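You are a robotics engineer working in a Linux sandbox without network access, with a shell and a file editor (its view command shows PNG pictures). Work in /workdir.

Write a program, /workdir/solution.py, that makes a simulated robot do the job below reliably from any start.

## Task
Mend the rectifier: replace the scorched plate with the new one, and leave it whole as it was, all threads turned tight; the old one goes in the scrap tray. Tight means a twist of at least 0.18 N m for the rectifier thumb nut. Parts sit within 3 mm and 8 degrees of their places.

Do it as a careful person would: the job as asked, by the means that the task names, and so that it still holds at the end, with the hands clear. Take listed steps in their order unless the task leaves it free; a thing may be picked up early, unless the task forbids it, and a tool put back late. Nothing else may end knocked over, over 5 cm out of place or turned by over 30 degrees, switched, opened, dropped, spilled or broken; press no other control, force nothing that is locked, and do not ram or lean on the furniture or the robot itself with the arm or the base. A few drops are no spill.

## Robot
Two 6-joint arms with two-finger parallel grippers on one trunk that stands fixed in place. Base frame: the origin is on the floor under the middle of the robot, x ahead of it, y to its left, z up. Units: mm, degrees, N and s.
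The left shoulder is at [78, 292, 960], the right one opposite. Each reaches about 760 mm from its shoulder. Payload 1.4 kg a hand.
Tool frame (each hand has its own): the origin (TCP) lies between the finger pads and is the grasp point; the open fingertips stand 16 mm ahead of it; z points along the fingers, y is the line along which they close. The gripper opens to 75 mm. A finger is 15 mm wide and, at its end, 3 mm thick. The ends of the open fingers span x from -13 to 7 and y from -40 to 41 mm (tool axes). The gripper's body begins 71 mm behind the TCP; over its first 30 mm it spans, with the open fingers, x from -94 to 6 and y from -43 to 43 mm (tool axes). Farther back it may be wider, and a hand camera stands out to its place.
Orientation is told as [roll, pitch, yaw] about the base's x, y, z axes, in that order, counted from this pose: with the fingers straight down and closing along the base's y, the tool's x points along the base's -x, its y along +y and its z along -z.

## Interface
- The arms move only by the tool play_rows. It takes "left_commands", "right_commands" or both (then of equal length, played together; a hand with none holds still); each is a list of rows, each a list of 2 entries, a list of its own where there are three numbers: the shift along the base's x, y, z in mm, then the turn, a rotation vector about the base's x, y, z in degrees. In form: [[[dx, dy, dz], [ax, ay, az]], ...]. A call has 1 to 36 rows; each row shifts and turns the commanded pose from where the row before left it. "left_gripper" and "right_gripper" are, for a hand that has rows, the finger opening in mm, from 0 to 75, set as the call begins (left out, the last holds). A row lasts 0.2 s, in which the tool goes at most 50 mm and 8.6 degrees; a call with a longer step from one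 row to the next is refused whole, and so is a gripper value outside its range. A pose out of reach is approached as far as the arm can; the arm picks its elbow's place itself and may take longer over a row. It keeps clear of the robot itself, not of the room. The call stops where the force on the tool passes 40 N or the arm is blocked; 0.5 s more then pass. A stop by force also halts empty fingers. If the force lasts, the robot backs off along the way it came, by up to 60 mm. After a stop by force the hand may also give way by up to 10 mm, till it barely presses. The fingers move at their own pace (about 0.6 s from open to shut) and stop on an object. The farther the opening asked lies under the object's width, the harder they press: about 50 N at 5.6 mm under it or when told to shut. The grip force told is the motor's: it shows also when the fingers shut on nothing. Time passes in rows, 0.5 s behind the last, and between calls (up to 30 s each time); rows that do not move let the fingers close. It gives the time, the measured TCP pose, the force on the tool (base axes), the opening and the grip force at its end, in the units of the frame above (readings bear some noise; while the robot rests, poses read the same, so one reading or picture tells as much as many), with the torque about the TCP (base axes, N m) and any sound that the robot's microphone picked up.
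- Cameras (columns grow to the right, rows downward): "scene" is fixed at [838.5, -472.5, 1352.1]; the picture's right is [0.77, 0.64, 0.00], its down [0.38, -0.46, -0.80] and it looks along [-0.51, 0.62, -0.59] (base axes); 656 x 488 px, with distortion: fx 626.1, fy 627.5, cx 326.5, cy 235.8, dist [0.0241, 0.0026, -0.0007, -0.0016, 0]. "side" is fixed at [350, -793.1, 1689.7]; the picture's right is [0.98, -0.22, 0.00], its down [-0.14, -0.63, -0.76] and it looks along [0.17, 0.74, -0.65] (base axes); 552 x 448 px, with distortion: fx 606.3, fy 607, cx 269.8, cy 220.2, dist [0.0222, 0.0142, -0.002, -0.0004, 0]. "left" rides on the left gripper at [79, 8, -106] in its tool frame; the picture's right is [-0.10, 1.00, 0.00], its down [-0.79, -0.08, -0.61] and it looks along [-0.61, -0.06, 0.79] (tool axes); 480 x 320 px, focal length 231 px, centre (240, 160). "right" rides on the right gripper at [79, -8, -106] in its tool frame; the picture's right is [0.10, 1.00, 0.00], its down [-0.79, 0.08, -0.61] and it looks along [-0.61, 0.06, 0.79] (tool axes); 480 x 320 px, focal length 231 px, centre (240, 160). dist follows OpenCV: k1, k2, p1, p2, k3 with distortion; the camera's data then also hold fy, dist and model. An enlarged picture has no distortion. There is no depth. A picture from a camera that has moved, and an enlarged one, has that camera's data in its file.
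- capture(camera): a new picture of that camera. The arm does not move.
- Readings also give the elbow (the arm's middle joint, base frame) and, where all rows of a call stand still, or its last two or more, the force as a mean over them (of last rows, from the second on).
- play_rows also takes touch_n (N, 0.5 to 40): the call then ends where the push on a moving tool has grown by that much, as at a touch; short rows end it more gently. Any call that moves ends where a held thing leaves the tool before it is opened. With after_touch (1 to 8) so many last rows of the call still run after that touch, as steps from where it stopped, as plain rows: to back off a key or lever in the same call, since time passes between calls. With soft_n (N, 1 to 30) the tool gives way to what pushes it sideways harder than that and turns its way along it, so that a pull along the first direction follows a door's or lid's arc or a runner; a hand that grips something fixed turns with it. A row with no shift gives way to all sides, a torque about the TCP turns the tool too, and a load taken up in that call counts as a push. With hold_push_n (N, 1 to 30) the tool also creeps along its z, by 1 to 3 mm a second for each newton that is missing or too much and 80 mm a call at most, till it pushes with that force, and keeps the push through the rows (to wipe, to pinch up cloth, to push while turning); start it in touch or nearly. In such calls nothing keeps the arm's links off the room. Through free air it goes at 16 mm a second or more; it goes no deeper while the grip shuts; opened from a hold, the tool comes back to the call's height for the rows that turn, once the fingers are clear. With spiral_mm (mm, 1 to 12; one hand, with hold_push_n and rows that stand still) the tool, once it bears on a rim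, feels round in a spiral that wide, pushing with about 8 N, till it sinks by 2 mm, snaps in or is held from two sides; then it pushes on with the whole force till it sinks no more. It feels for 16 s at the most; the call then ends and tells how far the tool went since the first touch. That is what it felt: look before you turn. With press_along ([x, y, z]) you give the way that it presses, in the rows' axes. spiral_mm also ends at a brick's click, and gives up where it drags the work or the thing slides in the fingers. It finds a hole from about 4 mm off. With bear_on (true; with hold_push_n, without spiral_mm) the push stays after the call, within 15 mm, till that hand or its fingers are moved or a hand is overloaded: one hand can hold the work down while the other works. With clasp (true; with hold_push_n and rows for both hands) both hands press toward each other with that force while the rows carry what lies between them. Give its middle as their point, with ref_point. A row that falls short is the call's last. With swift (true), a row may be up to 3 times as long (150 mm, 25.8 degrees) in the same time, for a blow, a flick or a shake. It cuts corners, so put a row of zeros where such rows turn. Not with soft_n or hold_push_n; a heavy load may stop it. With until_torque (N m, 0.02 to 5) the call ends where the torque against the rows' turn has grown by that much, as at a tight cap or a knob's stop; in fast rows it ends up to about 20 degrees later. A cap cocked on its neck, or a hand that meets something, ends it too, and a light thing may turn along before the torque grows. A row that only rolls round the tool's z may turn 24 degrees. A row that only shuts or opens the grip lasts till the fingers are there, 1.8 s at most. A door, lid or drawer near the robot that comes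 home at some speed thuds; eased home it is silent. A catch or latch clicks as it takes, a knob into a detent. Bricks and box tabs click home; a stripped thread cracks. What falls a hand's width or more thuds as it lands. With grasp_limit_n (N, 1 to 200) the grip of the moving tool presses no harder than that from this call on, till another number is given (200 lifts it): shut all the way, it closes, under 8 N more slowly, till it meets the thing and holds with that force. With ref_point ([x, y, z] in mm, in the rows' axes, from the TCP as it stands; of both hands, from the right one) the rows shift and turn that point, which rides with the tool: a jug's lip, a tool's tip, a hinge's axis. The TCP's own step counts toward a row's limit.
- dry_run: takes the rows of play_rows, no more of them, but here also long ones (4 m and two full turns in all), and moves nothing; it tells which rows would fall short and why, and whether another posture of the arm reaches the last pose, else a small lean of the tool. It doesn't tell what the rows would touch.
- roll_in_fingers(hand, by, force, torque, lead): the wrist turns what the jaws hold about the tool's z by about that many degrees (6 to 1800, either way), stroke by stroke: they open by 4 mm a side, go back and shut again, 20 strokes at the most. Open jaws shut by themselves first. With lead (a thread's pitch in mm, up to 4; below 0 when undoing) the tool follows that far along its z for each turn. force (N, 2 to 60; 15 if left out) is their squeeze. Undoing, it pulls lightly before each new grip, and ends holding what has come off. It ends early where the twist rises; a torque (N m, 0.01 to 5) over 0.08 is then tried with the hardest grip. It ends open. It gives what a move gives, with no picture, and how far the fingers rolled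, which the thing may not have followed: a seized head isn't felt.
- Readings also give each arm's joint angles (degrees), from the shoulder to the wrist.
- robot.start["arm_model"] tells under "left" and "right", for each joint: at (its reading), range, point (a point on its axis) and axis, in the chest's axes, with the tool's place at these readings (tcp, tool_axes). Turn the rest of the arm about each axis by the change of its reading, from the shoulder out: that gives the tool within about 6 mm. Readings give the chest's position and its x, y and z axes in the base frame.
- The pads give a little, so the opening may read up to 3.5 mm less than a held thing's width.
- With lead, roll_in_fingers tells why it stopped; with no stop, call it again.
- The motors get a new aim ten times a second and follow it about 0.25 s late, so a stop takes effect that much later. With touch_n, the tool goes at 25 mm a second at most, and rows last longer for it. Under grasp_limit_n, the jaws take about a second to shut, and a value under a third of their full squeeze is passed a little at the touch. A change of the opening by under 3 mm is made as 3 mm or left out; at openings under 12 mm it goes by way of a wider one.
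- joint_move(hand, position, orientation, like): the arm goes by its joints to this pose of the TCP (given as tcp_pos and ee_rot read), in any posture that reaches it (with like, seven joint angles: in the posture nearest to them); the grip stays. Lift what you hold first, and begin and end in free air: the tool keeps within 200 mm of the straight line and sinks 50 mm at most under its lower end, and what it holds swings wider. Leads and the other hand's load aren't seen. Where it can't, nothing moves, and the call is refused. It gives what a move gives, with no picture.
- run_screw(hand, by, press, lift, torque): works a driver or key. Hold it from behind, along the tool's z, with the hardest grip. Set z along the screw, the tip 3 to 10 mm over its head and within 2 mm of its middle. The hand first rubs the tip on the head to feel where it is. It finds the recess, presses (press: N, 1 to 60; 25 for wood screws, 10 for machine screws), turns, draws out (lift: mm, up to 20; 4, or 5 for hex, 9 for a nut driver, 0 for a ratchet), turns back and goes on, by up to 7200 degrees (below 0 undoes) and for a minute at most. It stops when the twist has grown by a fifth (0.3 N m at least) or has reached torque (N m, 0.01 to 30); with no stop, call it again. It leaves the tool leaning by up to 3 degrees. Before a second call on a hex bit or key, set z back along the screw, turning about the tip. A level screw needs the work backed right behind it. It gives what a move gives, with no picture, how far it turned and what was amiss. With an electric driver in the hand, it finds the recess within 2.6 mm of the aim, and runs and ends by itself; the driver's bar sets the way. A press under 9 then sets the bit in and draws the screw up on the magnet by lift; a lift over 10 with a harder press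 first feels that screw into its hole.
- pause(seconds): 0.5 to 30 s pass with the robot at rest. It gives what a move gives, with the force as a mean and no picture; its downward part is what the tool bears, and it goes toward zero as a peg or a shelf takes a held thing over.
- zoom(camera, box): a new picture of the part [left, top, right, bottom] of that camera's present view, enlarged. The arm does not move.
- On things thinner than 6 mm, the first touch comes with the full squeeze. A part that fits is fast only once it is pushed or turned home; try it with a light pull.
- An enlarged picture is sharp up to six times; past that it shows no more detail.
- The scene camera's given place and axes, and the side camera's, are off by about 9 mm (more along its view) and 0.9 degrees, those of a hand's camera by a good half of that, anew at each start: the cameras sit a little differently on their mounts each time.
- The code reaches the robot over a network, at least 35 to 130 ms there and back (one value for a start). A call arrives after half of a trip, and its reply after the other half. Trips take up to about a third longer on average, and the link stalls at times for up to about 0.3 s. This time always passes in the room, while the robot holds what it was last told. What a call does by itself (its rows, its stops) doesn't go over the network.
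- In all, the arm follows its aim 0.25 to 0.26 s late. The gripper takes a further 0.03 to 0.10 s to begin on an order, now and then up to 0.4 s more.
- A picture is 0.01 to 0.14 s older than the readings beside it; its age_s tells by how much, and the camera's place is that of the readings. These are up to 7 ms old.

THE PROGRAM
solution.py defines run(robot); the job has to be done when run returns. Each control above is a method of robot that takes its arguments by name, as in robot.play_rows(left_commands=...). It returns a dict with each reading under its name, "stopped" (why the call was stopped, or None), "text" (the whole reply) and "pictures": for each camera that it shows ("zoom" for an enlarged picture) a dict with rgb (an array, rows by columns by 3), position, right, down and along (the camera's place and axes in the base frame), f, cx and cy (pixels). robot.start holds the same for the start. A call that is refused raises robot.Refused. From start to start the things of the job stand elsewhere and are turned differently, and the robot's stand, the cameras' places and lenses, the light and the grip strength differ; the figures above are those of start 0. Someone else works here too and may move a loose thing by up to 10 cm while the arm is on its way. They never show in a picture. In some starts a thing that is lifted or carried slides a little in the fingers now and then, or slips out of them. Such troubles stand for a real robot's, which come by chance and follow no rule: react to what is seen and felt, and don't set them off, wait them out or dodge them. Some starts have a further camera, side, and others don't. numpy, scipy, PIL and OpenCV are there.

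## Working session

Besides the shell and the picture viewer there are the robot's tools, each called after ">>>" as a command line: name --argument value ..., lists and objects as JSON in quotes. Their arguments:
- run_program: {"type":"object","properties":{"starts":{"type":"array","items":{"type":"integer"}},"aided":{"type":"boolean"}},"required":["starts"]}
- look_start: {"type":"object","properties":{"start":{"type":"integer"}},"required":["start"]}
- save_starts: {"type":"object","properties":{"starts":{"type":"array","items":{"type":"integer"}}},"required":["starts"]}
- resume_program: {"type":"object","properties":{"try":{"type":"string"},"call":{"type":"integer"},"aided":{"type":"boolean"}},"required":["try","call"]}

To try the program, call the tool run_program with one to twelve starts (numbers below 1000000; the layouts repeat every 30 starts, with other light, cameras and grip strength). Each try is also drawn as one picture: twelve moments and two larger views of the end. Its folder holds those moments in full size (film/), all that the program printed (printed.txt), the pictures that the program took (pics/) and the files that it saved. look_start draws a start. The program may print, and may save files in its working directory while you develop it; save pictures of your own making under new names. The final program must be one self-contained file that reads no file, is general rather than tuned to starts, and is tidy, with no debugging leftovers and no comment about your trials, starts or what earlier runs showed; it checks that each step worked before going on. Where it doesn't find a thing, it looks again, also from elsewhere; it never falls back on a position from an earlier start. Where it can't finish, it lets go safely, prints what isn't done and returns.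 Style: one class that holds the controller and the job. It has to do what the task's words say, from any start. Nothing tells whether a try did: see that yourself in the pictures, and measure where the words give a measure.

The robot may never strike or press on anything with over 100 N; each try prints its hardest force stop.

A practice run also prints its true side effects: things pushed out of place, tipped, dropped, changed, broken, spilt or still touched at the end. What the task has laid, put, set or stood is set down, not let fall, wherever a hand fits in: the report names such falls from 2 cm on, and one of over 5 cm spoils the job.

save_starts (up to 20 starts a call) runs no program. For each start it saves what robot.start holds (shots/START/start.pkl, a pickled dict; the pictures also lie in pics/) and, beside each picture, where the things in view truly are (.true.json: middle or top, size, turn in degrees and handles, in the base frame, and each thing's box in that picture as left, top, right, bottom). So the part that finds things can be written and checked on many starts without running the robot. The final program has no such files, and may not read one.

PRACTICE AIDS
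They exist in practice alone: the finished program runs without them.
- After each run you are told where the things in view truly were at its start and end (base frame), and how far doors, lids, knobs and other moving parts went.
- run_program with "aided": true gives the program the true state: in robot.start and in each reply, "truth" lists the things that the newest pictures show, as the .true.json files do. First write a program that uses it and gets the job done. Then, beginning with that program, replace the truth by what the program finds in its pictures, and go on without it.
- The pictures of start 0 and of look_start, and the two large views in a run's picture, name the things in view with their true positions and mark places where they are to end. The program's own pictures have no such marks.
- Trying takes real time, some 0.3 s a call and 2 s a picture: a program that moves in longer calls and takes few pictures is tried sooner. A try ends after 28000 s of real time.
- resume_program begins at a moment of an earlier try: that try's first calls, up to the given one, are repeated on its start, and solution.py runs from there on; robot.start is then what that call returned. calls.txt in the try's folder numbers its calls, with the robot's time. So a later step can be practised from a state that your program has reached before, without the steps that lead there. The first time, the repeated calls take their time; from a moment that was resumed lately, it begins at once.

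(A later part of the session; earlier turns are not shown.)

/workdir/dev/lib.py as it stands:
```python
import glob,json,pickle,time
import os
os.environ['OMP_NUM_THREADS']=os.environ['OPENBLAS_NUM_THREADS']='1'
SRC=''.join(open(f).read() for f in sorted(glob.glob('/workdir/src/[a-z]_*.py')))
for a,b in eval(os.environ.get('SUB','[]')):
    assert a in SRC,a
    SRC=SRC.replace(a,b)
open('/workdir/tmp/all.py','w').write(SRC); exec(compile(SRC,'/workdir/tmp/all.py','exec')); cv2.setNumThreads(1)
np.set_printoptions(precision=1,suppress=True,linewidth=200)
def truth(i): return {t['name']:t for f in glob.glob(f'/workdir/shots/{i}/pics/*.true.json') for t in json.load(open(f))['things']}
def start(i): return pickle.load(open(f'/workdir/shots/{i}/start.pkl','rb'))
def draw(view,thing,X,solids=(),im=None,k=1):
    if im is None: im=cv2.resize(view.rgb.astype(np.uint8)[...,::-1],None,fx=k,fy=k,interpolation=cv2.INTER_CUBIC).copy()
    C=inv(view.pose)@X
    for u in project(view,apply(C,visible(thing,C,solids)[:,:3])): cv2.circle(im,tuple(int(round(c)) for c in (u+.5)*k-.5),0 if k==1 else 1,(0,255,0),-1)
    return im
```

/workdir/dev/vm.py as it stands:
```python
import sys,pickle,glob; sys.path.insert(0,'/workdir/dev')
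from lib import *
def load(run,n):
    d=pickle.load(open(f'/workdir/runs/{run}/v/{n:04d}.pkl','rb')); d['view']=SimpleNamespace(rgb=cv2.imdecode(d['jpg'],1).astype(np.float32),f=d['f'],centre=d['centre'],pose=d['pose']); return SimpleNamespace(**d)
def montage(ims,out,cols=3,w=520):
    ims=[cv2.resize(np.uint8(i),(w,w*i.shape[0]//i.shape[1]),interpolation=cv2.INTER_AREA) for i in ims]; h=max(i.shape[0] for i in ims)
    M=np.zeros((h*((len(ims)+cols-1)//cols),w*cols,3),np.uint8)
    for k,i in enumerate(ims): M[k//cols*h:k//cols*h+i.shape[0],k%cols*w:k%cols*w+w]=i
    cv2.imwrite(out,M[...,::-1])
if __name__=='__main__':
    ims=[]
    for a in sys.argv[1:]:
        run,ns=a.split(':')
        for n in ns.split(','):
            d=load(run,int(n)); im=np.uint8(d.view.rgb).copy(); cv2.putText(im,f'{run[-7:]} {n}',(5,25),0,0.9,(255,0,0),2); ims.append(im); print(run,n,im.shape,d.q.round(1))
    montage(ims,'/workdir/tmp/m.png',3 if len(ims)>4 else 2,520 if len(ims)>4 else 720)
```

```bash
cd /workdir; grep -H '^Trouble' runs/040_*/printed.txt | cut -c1-150| uniq -c; head -22 runs/040_start244/printed.txt | cut -c1-180; ls runs/040_start244/v | head -20 | tr '\n' ' '; ls runs/040_start244/pics | head -12; echo; grep -B8 -A6 '!!' runs/040_start243/printed.txt | cut -c1-220 | head -40; grep wtg runs/040_start243/printed.txt | head -3
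```

```text
      1 runs/040_start243/printed.txt:Trouble: stopped in row 20 (left hand): the force on the tool passed its limit at 40 N (the readings are from after the 
      6 runs/040_start244/printed.txt:Trouble: the rectifier was not found
      1 runs/040_start245/printed.txt:Trouble: stopped in row 23 (left hand): the held thing left the tool; the commanded pose is now the measured one
      1 runs/040_start254/printed.txt:Trouble: stopped in row 16 (left hand): the held thing left the tool; the commanded pose is now the measured one
      5 runs/040_start254/printed.txt:Trouble: the spacer was not found
   0    0.0 recover 
   0    0.0   let_go 
   0    0.0 clear_right_arm 
   1    4.2 calibrate 
   1    4.2   find_stack 
   5    8.2     stack [512.2 110.3 743.1] d [-1.8  9.1 -3.9] fix [-0. -0.  0.] yaw -40.5 (-1, 0, 1) q=0.94
   8   14.8   stack [518.5  99.7 737.3] d [  6.3 -10.6  -5.8] fix [0.2 0.1 0. ] yaw -42.5 (-1, 0, 1) q=0.92
  10   22.7   stack [512.2  97.3 740.5] d [-6.2 -2.3  3.2] fix [0.1 0.1 1.4] yaw -42.0 None q=0.83
  13   27.6   find_stack 
  37   86.0   XX find_stack  RuntimeError('the rectifier was not found') tip S[-217.2  -23.2  199.5]y27 gap 60.0 F [-0.3, 0.1, 0.6] T 0.03
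  37   86.0 XX calibrate  RuntimeError('the rectifier was not found') tip S[-217.2  -23.2  199.5]y27 gap 60.0 F [-0.3, 0.1, 0.6] T 0.03
Trouble: the rectifier was not found
  37   86.0 recover 
  37   86.0   let_go 
  37   86.0 calibrate 
  37   86.0   find_stack 
  46  105.7     stack [421.  147.5 769.7] d [-0.9  0.3  0.9] fix [ 0. -0. -0.] yaw -43.9 None q=0.82
  62  145.5   XX find_stack  RuntimeError('the rectifier was not found') tip S[-219.1  -23.2  199.5]y27 gap 60.0 F [-0.2, 1.0, -0.1] T -0.01
  62  145.5 XX calibrate  RuntimeError('the rectifier was not found') tip S[-219.1  -23.2  199.5]y27 gap 60.0 F [-0.2, 1.0, -0.1] T -0.01
Trouble: the rectifier was not found
  62  145.5 recover 
  62  145.5   let_go 
0004.pkl 0005.pkl 0007.pkl 0008.pkl 0010.pkl 0012.pkl 0013.pkl 0016.pkl 0018.pkl 0021.pkl 0023.pkl 0025.pkl 0027.pkl 0029.pkl 0031.pkl 0033.pkl 0035.pkl 0037.pkl 0040.pkl 0042.pkl 000_left.json
000_left.png
000_right.json
000_right.png
000_scene.json
000_scene.png
000_side.json
000_side.png
002_scene.json
002_scene.png
004_zoom.json
004_zoom.png

 141  350.6     take_off plate
 143  355.9       stack [477.6 208.5 741.8] d [-0.   0.6  0. ] fix [-0.  -0.3 -0.4] yaw -45.1 (-1, 0, 1) q=0.94
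 143  355.9       < see_on_stud view plate -> S[ 0.   0.  88.2]y0 
 145  362.5       stack [477.6 208.2 741.8] d [-0.  -0.3 -0. ] fix [0.  0.2 0. ] yaw -45.3 (-1, 0, 1) q=0.93
 149  371.7       < settle S[-4.  -0.  89.3]y0 (1.6,2.0,1.3) -> None tip S[-4.9 -1.4 88.7]y0 gap 71.1 F [-0.4, 0.0, 0.1] T 0.0
 150  373.2       < grasp plate S[ 0.   0.  87.5]y0 G[-4.   0.   1.8]y0p0 -> None tip S[-5.  -0.5 88.7]y0 gap 48.6 F [-0.5, -0.5, 0.8] T -0.01
 151  376.6       < lift_off  -> None tip S[ -6.   -0.5 145.5]y0 gap 48.6 F [-1.5, 0.5, -0.7] T 0.02
 151  376.6     park plate
 152  381.4       !! play_rows stopped in row 20 (left hand): the force on the tool passed its limit at 40 N (the readings are from after the stop); the commanded pose is now the measured one []
 152  381.4     XX park plate RuntimeError('stopped in row 20 (left hand): the force on the tool passed its limit at 40 N (the readings are from after the stop); the commanded pose is now the measured one') tip S[-147.1 
 152  381.4   XX bring plate park RuntimeError('stopped in row 20 (left hand): the force on the tool passed its limit at 40 N (the readings are from after the stop); the commanded pose is now the measured one') tip S[-14
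 152  381.4 XX take_apart  RuntimeError('stopped in row 20 (left hand): the force on the tool passed its limit at 40 N (the readings are from after the stop); the commanded pose is now the measured one') tip S[-147.1  -9
Trouble: stopped in row 20 (left hand): the force on the tool passed its limit at 40 N (the readings are from after the stop); the commanded pose is now the measured one
 152  381.4 recover 
 152  381.4   let_go 
 184  445.6       wtg new plate S[-150.    -3.4   17.5]y-0 rest S[-150.    -3.4    1.4]y-0 lack -9.3 True 0 lim 25.0 lean 20
 203  480.7       wtg spacer S[  73.7 -120.6    0.3]y0 rest S[-149.9   -5.2   -0. ]y0 lack -42.4 True 0 lim 25.0 lean 20
 222  521.7       wtg plate S[-144.5 -103.5    1. ]y0 rest S[-149.8   -5.3   -0.1]y0 lack -48.1 True 0 lim 25.0 lean 20
```

```bash
cd /workdir && grep -m1 -B16 -A12 '^Trouble' runs/040_start254/printed.txt | cut -c1-200
```

```text
 184  437.4       < lift_off  -> None tip S[ -3.6   0.2 144.8]y-0 gap 48.8 F [1.2, -1.0, -1.1] T 0.01
 184  437.4     park plate
 186  443.0       < release  -> None tip S[   3.3 -126.8    4.2]y-0 gap 71.6 F [-0.6, 0.4, 0.4] T 0.0
 188  444.6       bench plate 12 True S[   6.9 -126.7    0. ]y-0 -> S[   6.7 -125.6    3.3]y-0 q=0.94
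 188  444.6   bring spacer park
 188  444.6     take_off spacer
 190  449.3       stack [442.1 102.3 743.1] d [-1.   1.3 -0.3] fix [ 0.3 -0.6 -1. ] yaw -46.4 None q=0.90
 190  449.3       < see_on_stud view spacer -> S[ 0.   0.  80.2]y-0 
 192  453.5       stack [441.6 102.4 743.2] d [-0.5  0.   0.1] fix [ 0.3  0.  -1.1] yaw -45.9 None q=0.88
 194  456.9       < grasp spacer S[ 0.   0.  79.5]y29 G[-4.   0.   2.8]y0p0 -> None tip S[-3.2 -2.6 82.1]y29 gap 13.9 F [1.6, -0.7, 0.0] T 0.0
 195  460.5       < lift_off  -> None tip S[ -3.5  -1.5 148. ]y29 gap 13.9 F [-0.3, -0.3, 1.3] T 0.01
 195  460.5     park spacer
 196  464.5       !! play_rows stopped in row 16 (left hand): the held thing left the tool; the commanded pose is now the measured one []
 196  464.5     XX park spacer RuntimeError('stopped in row 16 (left hand): the held thing left the tool; the commanded pose is now the measured one') tip S[ -94.3 -156.    59.4]y-23 gap 9.2 F [-0.1, 
 196  464.5   XX bring spacer park RuntimeError('stopped in row 16 (left hand): the held thing left the tool; the commanded pose is now the measured one') tip S[ -94.3 -156.    59.4]y-23 gap 9.2 F [-0
 196  464.5 XX take_apart  RuntimeError('stopped in row 16 (left hand): the held thing left the tool; the commanded pose is now the measured one') tip S[ -94.3 -156.    59.4]y-23 gap 9.2 F [-0.1, -0.2
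Trouble: stopped in row 16 (left hand): the held thing left the tool; the commanded pose is now the measured one
 196  464.5 recover 
 196  464.5   let_go 
 197  465.5     < release  -> None tip S[ -93.2 -155.8   59.8]y-23 gap 38.3 F [0.8, -0.1, -0.5] T 0.01
 201  472.7   stack [442.7 102.4 743.3] d [1.1 0.  0.1] fix [-0.5 -0.   0.3] yaw -45.9 None q=0.92
 202  472.7   find spacer
 204  478.5     bench spacer 100 False S[ -20.8 -180.9    0. ]y-6 -> S[ -95.  -111.3   24.5]y-6 q=0.33
 205  478.5     bench spacer 100 False S[-179.8 -163.1    0. ]y-6 -> S[-144.5 -177.9   23.2]y-6 q=0.52
 206  478.5     bench spacer 100 False S[ -3.  -21.9   0. ]y-6 -> S[ -97.7 -105.    23.8]y-6 q=0.37
 207  478.5     bench spacer 100 False S[-162.    -4.1    0. ]y-6 -> S[ -90.4 -109.2   17. ]y-6 q=0.42
 208  478.5     bench spacer 100 False S[ -38.6 -339.9    0. ]y-6 -> S[ -94.7 -250.8   -7.6]y-6 q=0.29
 209  478.5     bench spacer 100 False S[-197.6 -322.1    0. ]y-6 -> S[ -89.6 -276.    -7.9]y-6 q=0.23
 211  484.6     bench spacer 100 False S[-139.4 -215.8    0. ]y19 -> S[-145.5 -172.5   15.9]y19 q=0.51
```

```bash
cd /workdir && grep -A8 '^Trouble' runs/040_start243/printed.txt | cut -c1-200; grep 'XX park plate' runs/040_start243/printed.txt | cut -c180-; grep -E '^(15[0-6]) ' runs/040_start243/plays.txt; grep 'release' runs/040_start243/printed.txt | head -7 | cut -c1-120; python dev/vm.py 040_start244:8,10,12,13 040_start243:155 040_start254:205
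```

```text
Trouble: stopped in row 20 (left hand): the force on the tool passed its limit at 40 N (the readings are from after the stop); the commanded pose is now the measured one
 152  381.4 recover 
 152  381.4   let_go 
 152  381.4     park plate
 154  385.5       < restate_aim  -> None tip S[-150.6 -103.5    2.6]y0 gap 48.6 F [-2.4, 0.0, 6.1] T 0.01
 155  386.4       < release  -> None tip S[-142.8  -98.2    3.7]y0 gap 71.8 F [-0.7, 0.2, 0.6] T 0.0
 157  388.0       bench plate 12 True S[-145.7 -103.5    0. ]y0 -> S[-145.6 -103.9    0.8]y0 q=0.92
 157  388.0 take_apart 
 157  388.0   bring spacer park
e is now the measured one') tip S[-147.1  -99.1    2.4]y-0 gap 48.6 F [-0.3, -0.4, 0.3] T 0.0
150 1 [ 11.   31.2  95.8  35.9  79.3 -30.7] [ 0.02 -0.09  0.27 -0.1   0.11  0.13] [-1.  -0.5 -0.6] 48.6 [-0.5, -0.5, 0.8]
151 14 [ 10.9  27.6  87.7  48.   79.3 -30.7] [ 0.01  0.4   0.19 -0.1   0.08  0.05] [-1.  -0.5 -3.7] 48.6 [-1.5, 0.5, -0.7]
152 20 [ 11.5  15.3 146.7   2.5  79.4 -30.5] [0. 0. 0. 0. 0. 0.] [0. 0. 0.] 48.6 [-0.3, -0.4, 0.3]
153 13 [ 11.8  15.2 146.6   3.9  79.4 -30.1] [ 0.1  -0.46  0.02  3.21  0.04  0.2 ] [-10.5  -7.4   0.3] 48.6 [-2.9, 0.6, 10.0]
155 1 [ 11.8  15.1 146.6   1.8  79.3 -30. ] [ 0.07 -0.54  0.03  1.1  -0.04  0.28] [-2.4 -2.3  1.5] 71.8 [-0.7, 0.2, 0.6]
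156 5 [ 11.8   9.6 145.    8.3  79.3 -30. ] [ 0.07 -0.21 -0.24 -0.19 -0.05  0.  ] [3.1 1.5 1.8] 71.8 [0.9, -0.3, -0.3]
 103  274.0       < release  -> None tip S[  -7.1 -104.7    5.4]y1 gap 47.9 F [-0.7, -0.3, 0.1] T 0.0
 116  300.5       < release  -> None tip S[ -52.2 -113.3    4.6]y0 gap 49.4 F [-1.7, -1.1, 3.1] T 0.04
 127  322.2       < release  -> None tip S[  34.2 -122.3    3.9]y0 gap 46.0 F [-1.5, 0.4, -0.4] T -0.03
 139  349.0       < release  -> None tip S[ -90.7 -108.1    5.1]y-0 gap 71.1 F [0.0, 0.1, 0.2] T 0.0
 155  386.4       < release  -> None tip S[-142.8  -98.2    3.7]y0 gap 71.8 F [-0.7, 0.2, 0.6] T 0.0
 167  412.4       < release  -> None tip S[  67.7 -118.6    3.7]y1 gap 38.0 F [0.6, 0.0, 0.3] T 0.03
 182  443.3       < release 58 -> None tip S[121.6 -22.3   8.2]y23 gap 57.8 F [2.3, -1.4, -0.9] T 0.0
040_start244 8 (320, 480, 3) [24.3 36.6 65.1 60.5 99.3 41. ]
040_start244 10 (320, 480, 3) [ 18.7  41.3  59.5  63.9  71.9 -44.9]
040_start244 12 (320, 480, 3) [ 21.1  36.3  70.1  52.8  79.5 -18.5]
040_start244 13 (320, 480, 3) [ 21.1  36.3  70.1  52.8  79.5 -18.5]Traceback (most recent call last):
  File "/workdir/dev/vm.py", line 15, in <module>
    d=load(run,int(n)); im=np.uint8(d.view.rgb).copy(); cv2.putText(im,f'{run[-7:]} {n}',(5,25),0,0.9,(255,0,0),2); ims.append(im); print(run,n,im.shape,d.q.round(1))
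  File "/workdir/dev/vm.py", line 4, in load
    d=pickle.load(open(f'/workdir/runs/{run}/v/{n:04d}.pkl','rb')); d['view']=SimpleNamespace(rgb=cv2.imdecode(d['jpg'],1).astype(np.float32),f=d['f'],centre=d['centre'],pose=d['pose']); return SimpleNamespace(**d)
                  ~~~~^^^^^^^^^^^^^^^^^^^^^^^^^^^^^^^^^^^^^^^^^^^
FileNotFoundError: [Errno 2] No such file or directory: '/workdir/runs/040_start243/v/0155.pkl'
```

```bash
cd /workdir && wc -l src/*.py && cat src/a_geometry.py src/b_vision.py
```

```text
  178 src/a_geometry.py
  192 src/b_vision.py
  297 src/c_arm.py
  279 src/d_see.py
  452 src/e_job.py
 1398 total
"""Replace the scorched plate of a rectifier stack, with the left arm and its hand camera."""
from contextlib import suppress
from itertools import product
from types import SimpleNamespace

import cv2
import numpy as np
from scipy.ndimage import maximum_filter1d
from scipy.spatial.transform import Rotation

# The arm (mm, degrees). Arrays list the moving joints from the shoulder to the wrist.
JOINTS = [0, 1, 3, 4, 5, 6]
FRICTION = np.array([0.35, 1.2, 0.8, 0.7, 0.8, 0.7])
RUN_UP = np.array([0.4, -0.7, 1.2, -0.7, 0.9, 0.8])
LEANS = (20, 23, 26, 29, 32, 35)
DOWN = np.diag([-1.0, 1.0, -1.0])
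STAND_FRONT, STAND_TOP = 170.0, 885.0

# The parts of the estimated state: camera mount, joint offsets, joint sag, tool shift and the foot of the stud.
MOUNT, OFFSET, SAG, SHIFT, STUD = slice(0, 6), slice(6, 12), slice(12, 18), slice(18, 21), slice(21, 24)

# The work. The search begins in the middle of the arm's working area; other heights count from the bench.
BENCH = 740.0
WORKING_AREA = (480.0, 120.0, BENCH)
BLOCK, BLOCK_TOP = (50, 40), 24.0
REST_TOP, TRAY_FLOOR = 16.0, 4.0
STUD_TIP, THREAD = 137.0, 6.0
BLUE, RED = (-1, 0, 1), (1, -1, 0)
SIDES = np.array([[1., 0, 0], [0, 1, 0], [-1, 0, 0], [0, -1, 0]])

HOVER = 155.0                           # height of the fingertips for a look at the stack
MARGINS = ((12, 50), (8, 40), (4, 30))  # room round a parked part and bend of the elbow there, the best first
NUT_ROOM = (2.5, 2.5, 2.2)              # how near the fingertips have to be before they shut on the nut
PRESS = 12.0                            # how far below the nut the hand aims to hold the block down
TWIST = 0.37                            # N m read at a nut that is well past 0.18, the joints' friction included


def rot(v):
    return cv2.Rodrigues(np.array(v, float))[0]


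def rotvec(R):
    return Rotation.from_matrix(R).as_rotvec()


def frame(R=None, p=(0, 0, 0)):
    T = np.eye(4)
    T[:3, 3] = p
    if R is not None:
        T[:3, :3] = R
    return T


def inv(T):
    return frame(T[:3, :3].T, -T[:3, :3].T @ T[:3, 3])


def apply(T, points):
    return np.asarray(points, float) @ T[:3, :3].T + T[:3, 3]


def nudge(x):
    return frame(rot(x[3:]), x[:3])


def twist(T):
    return np.r_[T[:3, 3], rotvec(T[:3, :3])]


def shift(x=0.0, y=0.0, z=0.0):
    return frame(p=(x, y, z))


def level(p, yaw):
    return frame(rot([0, 0, np.radians(yaw)]), p)


def turn(angle):
    return level((0, 0, 0), angle)


def pitch(angle):
    return frame(rot([0, np.radians(angle), 0]))


def roll(angle):
    return frame(rot([np.radians(angle), 0, 0]))


def spins(period, droop=0.0):
    """Turns in small steps through one period of a thing's symmetry."""
    return [turn(angle) @ roll(droop) for angle in np.arange(0, period or 1, 7.5)]


def heading(T):
    return np.degrees(np.arctan2(T[1, 0] - T[0, 1], T[0, 0] + T[1, 1]))


def wrap(angle, period=360.0):
    return (angle + period / 2) % period - period / 2


def apart(A, B):
    return np.hypot(*(A - B)[:2, 3])


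def alike(A, B):
    d = twist(inv(A) @ B)
    return np.linalg.norm(d[:3]) < 15 and np.linalg.norm(d[3:]) < np.radians(20)


def between(A, B, t):
    R = rot(t * rotvec(B[:3, :3] @ A[:3, :3].T)) @ A[:3, :3]
    return frame(R, A[:3, 3] + t * (B[:3, 3] - A[:3, 3]))


def eased(n):
    """n fractions that rise to 1, gently at both ends."""
    speed = np.minimum(np.minimum(np.arange(1, n + 1), np.arange(n, 0, -1)), 3.0)
    return np.cumsum(speed) / speed.sum()


def read_tool(reply):
    R = Rotation.from_euler('xyz', reply['left_ee_rot'], degrees=True).as_matrix()
    return frame(R @ DOWN, reply['left_tcp_pos'])


def told_pose(picture):
    axes = np.array([picture['right'], picture['down'], picture['along']]).T
    return frame(Rotation.from_matrix(axes).as_matrix(), picture['position'])


def leg(A, B, pace=30.0):
    """Poses from A to B, at most pace mm and 6 degrees apart."""
    d = twist(inv(A) @ B)
    n = 2 + int(max(np.linalg.norm(d[:3]) / pace, np.degrees(np.linalg.norm(d[3:])) / 6))
    return [between(A, B, t) for t in eased(n)]


# Points on the hand, in the tool frame. A finger is a wedge; its y counts outward from its pad.
APEX = (5.7, 0, 15)
FINGER = [(x, y, 16 - 62 * t) for t in np.linspace(0, 1, 12) for y in (0, 3 + 24 * t)
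          for x in np.linspace(6, -7 - 87 * t, 2 + int(7 * t))]
BODY = [*product(range(-94, 7, 14), range(-42, 43, 14), [-62]), *product(range(-94, 7, 14), (-58, 58), [-101]),
        *[(x, y, z) for y in (-17, -4, 8, 20, 33)
          for x, z in ((18, -100), (32, -100), (47, -109), (62, -118), (79, -106), (96, -93), (110, -111))]]


def make_view(picture, pose):
    return SimpleNamespace(rgb=picture['rgb'].astype(np.float32), f=picture['f'], pose=pose,
                           centre=np.array([picture['cx'], picture['cy']]) - 0.5)


def project(view, points):
    return view.centre + view.f * points[..., :2] / np.maximum(points[..., 2:], 1.0)


def in_picture(view, uv, margin=2):
    size = np.array(view.rgb.shape[1::-1])
    return np.all((uv > margin) & (uv < size - 1 - margin), axis=-1)


def sample(image, uv):
    return cv2.remap(image, uv.astype(np.float32), None, cv2.INTER_LINEAR, borderMode=cv2.BORDER_REPLICATE)


def hidden(points, eye, solids):
    out = np.zeros(len(points), bool)
    ray = eye - points
    for (x, y), half, low, high in solids:
        for z in np.linspace(low, high, 2 + int((high - low) / 1.5)):
            t = (z - points[:, 2]) / ray[:, 2]
            d = points[:, :2] + t[:, None] * ray[:, :2] - (x, y)
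            inside = np.hypot(*d.T) < half if np.isscalar(half) else np.all(abs(d) < half, axis=1)
            out |= inside & (t > 2e-3)
    return out


def circle(radius, z, eye=None):
    """Edge points as rows of place, outward normal and weight; with an eye, only those facing it."""
    angles = np.linspace(0, 2 * np.pi, int(5 * radius) + 12, endpoint=False)
    n = np.c_[np.cos(angles), np.sin(angles), 0 * angles]
    rows = np.c_[radius * n + [0, 0, z], n, np.ones(len(n))]
    return rows if eye is None else rows[n @ eye > radius + 0.15 * np.hypot(*eye[:2])]


def line(middle, normal, half, weight=1.0):
    along = np.cross([0, 0, 1], normal)
    steps = np.linspace(-half, half, 45)[::3 if half < 9 else 1]
    return np.array([np.r_[middle + u * along, normal, weight] for u in steps])


def outline(thing, eye):
    """The edges that a thing shows to an eye, both in the thing's own frame."""
    if thing.shape == 'tray':
        return np.vstack([line(n * 53 + [0, 0, 4], n, 42) if eye @ n > 58 else line(n * 55 + [0, 0, 22], n, 44)
                          for n in SIDES])
    if thing.shape == 'plate':
        edges = [line(n * 25 + [0, 0, 3], n, 22, 0.1) if eye @ n > 25 else line(n * 25 + [0, 0, 5], n, 22)
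                 for n in SIDES]
        edges += [line(n * 20 + [0, 0, 5], -n, 17) for n in SIDES] if thing.tint else [circle(10.6, 8), circle(5.2, 8)]
        return np.vstack(edges)
    edges = [circle(thing.radius - thing.bevel, thing.height), circle(thing.hole, thing.height),
             circle(thing.radius, max(0.4, thing.height - 9.7), eye)]
    if thing.shape == 'lug':
        for n in SIDES[::2]:
            edges += [line(n * 4.7 + [0, -31, 7.7], n, 5), line(n * 3.4 + [0, -17.5, 5.4], n, 5)]
    return np.vstack(edges)


def visible(thing, X, solids):
    eye = inv(X)[:3, 3]
    edges = outline(thing, eye)
    return edges[~hidden(edges[:, :3], eye, solids)]


def contrast(rgb, tint):
    image = rgb @ np.float32(tint) if tint else 100 * np.log(rgb + 12)
    return np.atleast_3d(cv2.GaussianBlur(image, (0, 0), 0.8))


def top_view(view, X, z, half, step):
    """The level plane at height z of the frame X, as if seen from straight above."""
    grid = step * np.arange(-int(half / step), int(half / step) + 1)
    x, y = np.meshgrid(grid, grid)
    uv = project(view, apply(inv(view.pose) @ X, np.stack([x, y, 0 * x + z], -1)))
    return sample(view.rgb, uv), in_picture(view, uv), np.stack([x, y], -1)


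def search(view, thing, X, half, turns=(np.eye(4),), solids=(), avoid=()):
    """The best match of the thing's edges within half mm of the pose X: its score and its pose."""
    eye = apply(inv(X), view.pose[:3, 3])
    step = max(thing.span / 45, np.linalg.norm(eye) / view.f)
    rim = int(1.5 * thing.span / step) + 3
    rgb, seen, grid = top_view(view, X, thing.height, half + (rim + 1.5) * step, step)
    image = contrast(rgb, thing.tint)
    slope = np.gradient(image, axis=1) + 1j * np.gradient(image, axis=0)
    power = 1 if thing.tint else 2
    field = (slope ** power).sum(2) / ((abs(slope) ** power).sum(2) + (3.0 if thing.tint else 1.5) ** power) * seen
    field = np.float32(np.dstack([field.real, field.imag]))
    grid = grid[rim:-rim, rim:-rim]
    free = np.ones(grid.shape[:2], bool)
    for point, radius in avoid:
        free &= np.linalg.norm(grid - apply(inv(X), point)[:2], axis=-1) > radius
    best = (-1.0, X)
    outlines = [visible(thing, inv(view.pose) @ X @ spin, solids) for spin in turns]
    for spin, edges in zip(turns, outlines):
        points, normals = apply(spin, edges[:, :3]), apply(spin, edges[:, 3:6]) @ [1, 1j, 0]
        flat = eye + (points - eye) * ((thing.height - eye[2]) / (points[:, 2:] - eye[2]))
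        column, row = np.clip(np.round(flat[:, :2] / step).astype(int) + rim, 0, 2 * rim).T
        pattern = np.zeros((2 * rim + 1,) * 2, complex)
        np.add.at(pattern, (row, column), (-normals) ** power / max(map(len, outlines)))
        scores = free * cv2.matchTemplate(field, np.float32(np.dstack([pattern.real, pattern.imag])), cv2.TM_CCORR)
        if scores.max() > best[0]:
            best = (scores.max(), X @ shift(*grid.reshape(-1, 2)[scores.argmax()]) @ spin)
    return best


def fit(view, thing, X, spread, solids=()):
    """Refine the pose X on the edges nearby: the share of edges met, the pose and its information matrix."""
    image = contrast(view.rgb, thing.tint)
    bias, noise = (0.3, 0.8) if thing.tint else (0.0, 1.5)
    X = X0 = inv(view.pose) @ X
    H = belief = np.diag(1 / np.array(spread, float) ** 2)
    for reach in (8, 6, 4, 3, 2.5, 2.5):
        edges = visible(thing, X, solids)
        points, normals, weight = edges[:, :3], edges[:, 3:6], edges[:, 6]
        uv = project(view, apply(X, points))
        tangent = project(view, apply(X, points + 0.1 * np.cross([0, 0, 1], normals))) - uv
        n = np.c_[-tangent[:, 1], tangent[:, 0]] / (np.linalg.norm(tangent, axis=1)[:, None] + 1e-9)
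        steps = np.arange(-reach - 1.5, reach + 1.6, 0.5)
        profile = np.atleast_3d(sample(image, uv[:, None] + steps[:, None] * n[:, None]))
        slope = profile[:, :-4] - profile[:, 4:]
        slope = slope[..., 0] if thing.tint else np.linalg.norm(slope, axis=2)
        k, i = slope[:, 1:-1].argmax(1) + 1, np.arange(len(points))
        a, b, c = slope[i, k - 1], slope[i, k], slope[i, k + 1]
        good = (b > (11 if thing.tint else 4.5)) & (b >= a) & (b >= c) & in_picture(view, uv, 4)
        found = uv + (steps[k + 2] + 0.25 * (a - c) / np.minimum(a - 2 * b + c, -1e-6) + bias)[:, None] * n
        for _ in range(4):
            C = apply(X, points)
            r = np.sum((found - project(view, C)) * n, axis=1)
            g = np.c_[n, -np.sum(n * C[:, :2], axis=1) / C[:, 2]] * (view.f / C[:, 2:]) @ X[:3, :3]
            J = np.hstack([g, np.cross(points, g)])
            w = weight * good / (1 + (4 * r / reach / noise) ** 2) ** 2 / noise ** 2
            H = J.T @ (w[:, None] * J) + belief
            X = X @ nudge(np.linalg.solve(H, J.T @ (w * r) - belief @ twist(inv(X0) @ X)))
    met = good & (abs(r) < max(1.2, 0.35 * view.f / X[2, 3]))
    return weight[met].sum() / weight.sum(), view.pose @ X, H


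def locate(view, thing, X, half, spread, lifts=(0,), turns=None, solids=(), avoid=()):
    """Search round X, also along the line of sight, and refine the best match: its quality, pose and information."""
    turns = turns or spins(thing.period)
    ray = view.pose[:3, 3] - X[:3, 3]
    matches = [search(view, thing, shift(*ray * lift / ray[2]) @ X, half, turns, solids, avoid) for lift in lifts]
    position, height, tilt, yaw = (*spread, 0.1)[:4]
    spread = (position, position, height, tilt, tilt, yaw if thing.period else 1e-3)
    share, X, H = fit(view, thing, max(matches, key=lambda match: match[0])[1], spread, solids)
    return (share + search(view, thing, X, 0, solids=solids)[0]) / 2, X, H


def bare_bench(view, X):
    """Points on a grid round X, and whether they show smooth bench top."""
    rgb, seen, grid = top_view(view, X, 0, 280, 2.0)
    image = contrast(rgb, None)
    smooth = cv2.erode(np.uint8((np.hypot(*np.gradient(image, axis=(0, 1))).max(2) < 4) & seen), np.ones((5, 5)))
    count, labels = cv2.connectedComponents(smooth)
    areas = np.bincount(labels[(smooth > 0) & (np.linalg.norm(grid, axis=-1) < 170)], minlength=count)
    colours = np.array([np.median(image[labels == k], axis=0) for k in range(count)])
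    alike = (abs(colours - colours[areas.argmax()]).max(1) < 20) & (areas > 200)
    return grid, alike[labels]


def finger_apex(view, guess, px):
    grey = cv2.GaussianBlur(view.rgb.mean(2), (0, 0), 0.7)
    u, v = np.meshgrid(np.arange(-14, 14, 0.07), np.arange(-14, 10, 0.07))
    uv = guess + px * np.stack([u, v], -1)
    patch = sample(grey, uv)
    dark = patch < (np.percentile(patch, 1) + np.median(patch[:len(patch) // 3])) / 2
    _, labels, stats, _ = cv2.connectedComponentsWithStats(dark.astype(np.uint8))
    if len(stats) < 2:
        return guess
    finger = uv[labels == 1 + stats[1:, cv2.CC_STAT_AREA].argmax()]
    top = finger[:, 1].min()
    return np.array([finger[finger[:, 1] < top + 1.5 * px, 0].mean(), top])


def make_thing(name, shape, radius, foot=0.0, height=8.0, hole=5.2, grip=2.0, tint=None, bevel=0.4):
    """A thing's sizes and state; foot is the height of its seat above the bench, grip that of the fingertips on it."""
    width, span = (49, 30) if shape == 'lug' else (2 * radius, radius)
    middle = shift(y=radius - width / 2)
    return SimpleNamespace(name=name, shape=shape, radius=radius, foot=foot, height=height, hole=hole, tint=tint,
                           bevel=bevel, width=width, span=span, middle=middle, half=np.array([radius, width / 2]),
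                           opening=min(width + 22, 75), shut=width - 7, grip=middle @ shift(-4, 0, grip),
                           period={'ring': 0, 'lug': 360}.get(shape, 90), approach=30 * (shape == 'ring'),
                           droop=7 * (shape == 'lug'), place=None, last=None, berth=[], moved=False)


def make_stack():
    plates = [make_thing('plate', 'plate', 25, foot, grip=1.8, tint=BLUE) for foot in (40, 56, 72, 88)]
    spacers = [make_thing('spacer', 'ring', 8, foot, hole=5.8, grip=2.8) for foot in (48, 64, 80)]
    return sorted(plates + spacers, key=lambda part: part.foot) + [
        make_thing('red lug', 'lug', 11, 96), make_thing('insulator', 'ring', 12, 104, bevel=0.1),
        make_thing('pressure ring', 'ring', 14, 112), make_thing('thumb nut', 'ring', 12.7, 120, 14, 3.65, 5.0)]


def covering(stack, thing):
    """What may hide the edges of a part on the stud: the stud, the parts above it and a plate's own hub."""
    solids = [((0, 0), 4.3, 8, STUD_TIP - thing.foot)] + [((0, 0), 11.5, 4, 7.5)] * (thing.shape == 'plate')
    for part in stack:
        low = part.foot - thing.foot
        if low > 0:
            solids.append(((0, 0), 11.5 if part.shape == 'plate' else part.radius + 0.5, low, low + part.height))
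        if low > 0 and part.shape == 'plate':
            solids.append(((0, 0), (26, 26), low + 2.5, low + 5.5))
        if low > 0 and part.shape == 'lug':
            solids += [((0, -20), (4, 12), low + 2, low + 6), ((0, -32), (6, 7), low, low + 8)]
    return solids


def colour_share(view, X, points, tint, least):
    """The share of these points of the frame X that show the tint."""
    rgb = sample(view.rgb, project(view, apply(inv(view.pose) @ X, [points])))[0]
    return np.mean(rgb @ tint > least * (rgb.mean(1) + 10))


def red_sleeve(view, X):
    return colour_share(view, X, [[0, y, 6] for y in (-27, -31, -35)], RED, 0.35)
```

```bash
cd /workdir && cat src/c_arm.py
```

```text
class Mender:
    """Controller and job. Poses are 4 x 4 matrices in the base frame; a step that fails raises RuntimeError."""

    def __init__(self, robot):
        self.robot = robot
        start = robot.start
        model = start['arm_model']['left']
        chest = np.array(start['chest position'])
        self.home = np.array(model['at'])[JOINTS]
        self.limits = np.array(model['range'])[JOINTS] + [2.0, -2.0]
        self.limits[2, 0] = 25.0
        self.pivots = np.array(model['point'])[JOINTS] + chest
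        self.axes = np.array(model['axis'])[JOINTS]
        self.axes /= np.linalg.norm(self.axes, axis=1)[:, None]
        self.home_tool = frame(Rotation.from_matrix(np.array(model['tool_axes']).T).as_matrix(), model['tcp'] + chest)
        self.mount = inv(read_tool(start)) @ told_pose(start['pictures']['left'])
        self.focal = start['pictures']['left']['f']
        self.home_jacobian = self.forward(self.home)[1]
        self.set_lean(LEANS[0])

        self.x = np.zeros(24)
        self.x[OFFSET] = [0.3, -1.0, 0.5, 0, 0, 0]
        self.x[SAG] = [0, 0.7, 0, 1.9, 2.4, 0]
        self.x[SHIFT] = [0.5, 0, 4.5]
        self.x[STUD] = WORKING_AREA
        self.cov = np.diag(np.repeat([5, 12, 0.012, 0.5, 3.5, 0.3, 4, 50], [2, 1, 3, 3, 3, 6, 3, 3]) ** 2)
        self.fix = np.eye(4)
        self.yaw, self.calibrated = 0.0, False
        self.take(start)
        self.command = self.aim = self.home

        self.stack = make_stack()
        self.lug, self.nut = self.stack[-4], self.stack[-1]
        self.new = make_thing('new plate', 'plate', 25, grip=1.8, tint=BLUE)
        self.tray = make_thing('scrap tray', 'tray', 55, height=22, tint=RED)
        self.things = self.stack + [self.new, self.tray]
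        self.whole, self.spots, self.tried = list(self.stack), [], []
        self.old = self.rest = self.part = self.askew = self.load = self.held = None
        self.tight, self.troubles = False, 0

    # ---- kinematics

    def forward(self, q):
        T, axes, pivots = np.eye(4), [], []
        for axis, pivot, angle in zip(self.axes, self.pivots, np.radians(q - self.home)):
            axes.append(T[:3, :3] @ axis)
            pivots.append(apply(T, pivot))
            R = rot(axis * angle)
            T = T @ frame(R, pivot - R @ pivot)
        T = T @ self.home_tool
        return T, np.radians(np.hstack([np.cross(axes, T[:3, 3] - pivots), axes]).T)

    def warp(self, J, x):
        """The joint errors that shift the tool alike in all postures; they grow fast as the elbow straightens."""
        return np.linalg.solve(J, np.r_[x[SHIFT] - self.home_jacobian[:3] @ x[OFFSET], 0, 0, 0])

    def tool(self, q, x):
        T, J = self.forward(q)
        levers = np.degrees(J[2] + np.cross(J[3:].T, T[:3, :3] @ [-44, 0, -110])[:, 2]) / 400
        return self.forward(q + x[OFFSET] - x[SAG] * levers + self.warp(J, x))[0]

    def limit_elbow(self):
        """Keep the elbow out of the range where its reading no longer tells where the hand is."""
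        for elbow in range(25, 60):
            J = self.forward(np.array([self.q[0], 72 - elbow / 2, elbow, 60, 90, 0]))[1]
            if abs(self.warp(J, self.x)[2]) < 0.35 * elbow:
                break
        self.limits[2, 0] = elbow

    def set_lean(self, lean):
        """Set up the frame between the fingertips, which is level when the hand leans forward by this angle."""
        self.tips = frame((rot([0, -np.radians(lean), 0]) @ DOWN).T, APEX)
        self.finger, self.body = apply(inv(self.tips), FINGER), apply(inv(self.tips), BODY)

    def choose_lean(self):
        """Lean the hand no more than it takes to work over the stud with some reach to spare."""
        poses = [self.stud(HOVER)] + [self.stud(135, self.bearing(self.stud()) + angle) for angle in (-40, 40)]
        for lean in LEANS:
            self.set_lean(lean)
            if all(self.reachable(F, self.limits[2, 0] + 5) for F in poses):
                return

    def camera(self, q, x):
        return self.tool(q, x) @ self.mount @ nudge(x[MOUNT])

    def tip(self):
        return self.fix @ self.tool(self.q, self.x) @ self.tips

    def eye(self):
        return self.fix @ self.camera(self.q, self.x)

    def stud(self, z=0.0, yaw=None):
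        return level(self.x[STUD] + [0, 0, z], self.yaw if yaw is None else yaw)

    def on_bench(self, X, yaw):
        return level(np.r_[X[:2, 3], self.x[STUD][2]], yaw)

    def above_bench(self, X):
        return X[2, 3] - self.x[STUD][2]

    def bearing(self, X):
        x, y, _ = X[:3, 3] - self.pivots[0]
        return np.degrees(np.arctan2(y, x))

    def distance(self, X):
        return np.hypot(*(X[:2, 3] - self.pivots[0, :2]))

    def solve(self, F, q=None, lever=200.0):
        """Joint readings that put the fingertips at F, and by how much they miss it."""
        goal = inv(self.fix) @ F @ inv(self.tips)
        q = self.aim if q is None else q
        weight = np.repeat([1, lever], 3)
        for _ in range(30):
            T = self.tool(q, self.x)
            error = weight * np.r_[goal[:3, 3] - T[:3, 3], rotvec(goal[:3, :3] @ T[:3, :3].T)]
            J = weight[:, None] * self.forward(q)[1]
            step = np.linalg.solve(J.T @ J + 1e-3 * np.eye(6), J.T @ error)
            J = J * (np.clip(q + 1e-3 * np.sign(step), *self.limits.T) != q)
            step = np.linalg.solve(J.T @ J + 1e-3 * np.eye(6), J.T @ error)
            q, before = np.clip(q + step / max(1, abs(step).max() / 15), *self.limits.T), q
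            if abs(q - before).max() < 0.02:
                break
        return q, np.linalg.norm(error)

    def clear_of_robot(self, F):
        """Whether the hand, with its fingertips at F, keeps off the robot's stand and shoulder."""
        points = apply(F, self.body)
        off_stand = (points[:, 0] > STAND_FRONT) | (points[:, 2] > STAND_TOP)
        return np.all(off_stand & (np.linalg.norm(points - self.pivots[1], axis=1) > 70))

    def reachable(self, F, elbow=0.0):
        """Whether the fingertips can get to F, with the elbow bent by that much at least."""
        if abs(wrap(heading(F) - self.bearing(F))) > 100 or not self.clear_of_robot(F):
            return False
        q, error = self.solve(F)
        return error < 1 and q[2] > elbow

    def first_in_reach(self, poses):
        return next(filter(self.reachable, poses), None)

    def obstacles(self, spare):
        """Boxes round all that is known to stand on the bench, as pose, half sizes and height."""
        stud, tray = self.stud(), self.tray.place
        boxes = [(stud, BLOCK, BLOCK_TOP), (stud, (8, 8), STUD_TIP), (stud @ self.lug.middle, self.lug.half, 40),
                 (stud @ shift(y=190), (400, 100), 95)]
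        if tray is not None:
            boxes += [(tray @ turn(angle) @ shift(54), (2, 55), 22) for angle in (0, 90, 180, 270)]
        if self.rest is not None:
            boxes.append((self.rest, (30, 30), REST_TOP - 3))
        for part in self.things[:-1]:
            X = self.stud(part.foot) if self.on_stud(part) else part.place
            if X is not None and part is not spare and part is not self.load:
                boxes.append((X @ part.middle, part.half, part.height))
        return boxes

    def lack(self, F, beside=12.0, above=11.0, gaps=(0, 40, 75), spare=None):
        """How much higher than at F the hand and its load have to be to keep these margins from all obstacles."""
        points = [self.body - [0, 0, 5]]
        points += [(self.finger + [0, gap / 2, 0]) * [1, side, 1] for gap in gaps for side in (-1, 1)]
        if self.load:
            corners = [(x, y, 0) for x, y in product(*np.linspace(-self.load.half, self.load.half, 5).T)]
            points.append(apply(self.held @ self.load.middle, corners))
        points = apply(F, np.vstack(points))
        lack = self.x[STUD][2] - points[:len(BODY), 2].min()
        for X, half, height in self.obstacles(spare):
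            local = apply(inv(X), points)
            inside = np.all(abs(local[:, :2]) < np.add(half, beside), axis=1)
            lack = np.max(height + above - local[inside, 2], initial=lack)
        return lack

    # ---- motion

    def take(self, reply):
        """Keep a reply; the pose reading refines the joint readings, which come rounded."""
        self.reply = reply
        self.gap = reply['left_finger_gap']
        q = np.array(reply['left_joint angles'])[JOINTS]
        (T, J), read = self.forward(q), read_tool(reply)
        weight = 1 / np.array([.15, .15, .15, .001, .001, .001])
        error = weight * np.r_[read[:3, 3] - T[:3, 3], rotvec(read[:3, :3] @ T[:3, :3].T)]
        J = weight[:, None] * J
        self.q = q + np.linalg.solve(J.T @ J + np.eye(6) / 0.04 ** 2, J.T @ error)

    def play(self, commands, **options):
        """Send joint commands as rows, slowly enough for the warp to keep up. An unasked stop is raised."""
        rows, ends = [], []
        for q in commands:
            before = ends[-1] if ends else self.command
            (A, JA), (B, JB) = self.forward(before), self.forward(q)
            angle = np.degrees(np.linalg.norm(rotvec(B[:3, :3] @ A[:3, :3].T)))
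            n = 1 + int(max(np.linalg.norm(B[:3, 3] - A[:3, 3]) / 45, angle / (25 if options.get('swift') else 8.4),
                            abs(self.warp(JB, self.x) - self.warp(JA, self.x)).max()))
            for k in range(1, n + 1):
                ends.append(before + (q - before) * k / n)
                B = self.forward(ends[-1])[0]
                rows.append([list(B[:3, 3] - A[:3, 3]), list(np.degrees(rotvec(B[:3, :3] @ A[:3, :3].T)))])
                A = B
        for k in range(0, len(rows), 36):
            self.take(self.robot.play_rows(left_commands=rows[k:k + 36], **options))
            self.command = ends[k:k + 36][-1]
            stopped = self.reply['stopped']
            if stopped or abs(self.q - self.command).max() > 8:
                self.command = self.aim = self.q
                if stopped and 'until_torque' in options:
                    return
                raise RuntimeError(stopped or 'the arm fell short')

    def follow(self, frames, wait=0, **options):
        """Pass through the poses, each joint leading by its friction; wait rows let the fingers move first."""
        path = [self.aim]
        for F in frames:
            q, error = self.solve(F, path[-1])
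            if error > 3:
                q, error = self.solve(F, q, lever=25.0)
            if error > 12:
                raise RuntimeError('a pose is out of reach')
            path.append(q)
        path[0] = self.q
        leads = FRICTION * np.clip(np.diff(path, axis=0) / 0.06, -1, 1)
        commands = [self.command] * wait + list(path[1:] + leads)
        self.aim = path[-1]
        self.play(commands + [commands[-1], self.aim], **options)

    def glide(self, F, pace=30.0, **options):
        self.follow(leg(self.tip(), F, pace), **options)

    def travel(self, F, **options):
        """Straight up, across above whatever is in the way, and straight down to F."""
        A = self.tip()
        cruise = self.x[STUD][2] + 55
        ends = [shift(z=max(0, cruise - X[2, 3])) @ X for X in (A, F)]
        track = [between(*ends, t) for t in np.linspace(0, 1, 41)]
        length = apart(A, F) + 1e-6
        z = np.array([X[2, 3] + max(0, self.lack(X) + min(6, length / 5)) for X in track])
        z = maximum_filter1d(z, 1 + 2 * min(int(1200 / length), 40), mode='nearest')
        z = np.maximum(z, np.minimum(np.maximum.accumulate(z), np.maximum.accumulate(z[::-1])[::-1]))
        track = [shift(z=height - X[2, 3]) @ X for X, height in zip(track, z)]
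        steps = [twist(inv(X) @ Y) for X, Y in zip(track, track[1:])]
        rows = np.cumsum([1e-6] + [max(np.linalg.norm(d[:3]) / 25, np.linalg.norm(d[3:]) / 0.1) for d in steps])
        places = np.interp(eased(2 + int(rows[-1])) * rows[-1], rows, np.arange(41))
        frames = [between(track[min(int(u), 39)], track[min(int(u), 39) + 1], u - min(int(u), 39)) for u in places]
        rise = leg(A, track[0], 20) if track[0][2, 3] > A[2, 3] + 3 else []
        sink = leg(track[-1], F, 15) if track[-1][2, 3] > F[2, 3] else []
        self.follow(rise + frames + sink, **options)
        if abs(self.q - self.aim).max() > 2.5:
            self.restate_aim()

    def restate_aim(self):
        """Give the aim as an absolute pose, since rows that fall short or drift leave the command off it."""
        T, like = self.forward(self.aim)[0], np.insert(self.aim, 2, 0.0)
        angles = Rotation.from_matrix(T[:3, :3] @ DOWN).as_euler('xyz', degrees=True)
        with suppress(self.robot.Refused):
            self.take(self.robot.joint_move(hand='left', position=list(T[:3, 3]), orientation=list(angles),
                                            like=list(like)))
            self.command = self.aim
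            if self.reply['stopped']:
                self.command = self.aim = self.q
                raise RuntimeError(self.reply['stopped'])

    def near(self, F, room):
        error = twist(inv(F) @ self.tip())
        return np.all(abs(error[:3]) < room) and np.linalg.norm(error[3:]) < 0.07

    def settle(self, F, room):
        """Come to rest near F, running each joint up to its aim from one side and learning the command's offset."""
        lead, learnt = FRICTION * np.sign(RUN_UP), 0.0
        self.aim = aim = self.solve(F)[0]
        for k in range(12):
            ramp = [aim - lead + RUN_UP * t for t in (0.65, 0.3, 0, 0)]
            self.play([aim + RUN_UP + lead] * 3 + ramp + [aim])
            step = np.clip(learnt + (self.q - aim) * max(0.75 / (1 + k / 2), 0.3), -2.0, 2.0) - learnt
            self.command, learnt = self.command + step, learnt + step
            if self.near(F, room):
                return
        self.command = self.command - learnt
        raise RuntimeError('the hand does not come to rest at its place')

    def reach(self, F, room, pace=8.0):
        if not self.near(F, room):
            self.glide(F, pace)
        if not self.near(F, room):
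            self.settle(F, room)

    def fingers(self, gap, **options):
        self.play([self.command], left_gripper=gap, **options)

    def clear_right_arm(self):
        start = self.robot.start
        pivot = np.add(start['arm_model']['right']['point'][0], start['chest position'])
        arm = np.array(self.reply['right_tcp_pos']) - pivot
        angles = eased(18) * (-50 - np.degrees(np.arctan2(arm[1], arm[0])))
        places = [apply(turn(angle), arm) for angle in np.r_[0, angles]]
        rows = [[list(d), [0, 0, a]] for d, a in zip(np.diff(places, axis=0), np.diff(angles, prepend=0))]
        self.take(self.robot.play_rows(right_commands=rows))
        if self.reply['stopped']:
            raise RuntimeError(self.reply['stopped'])
```

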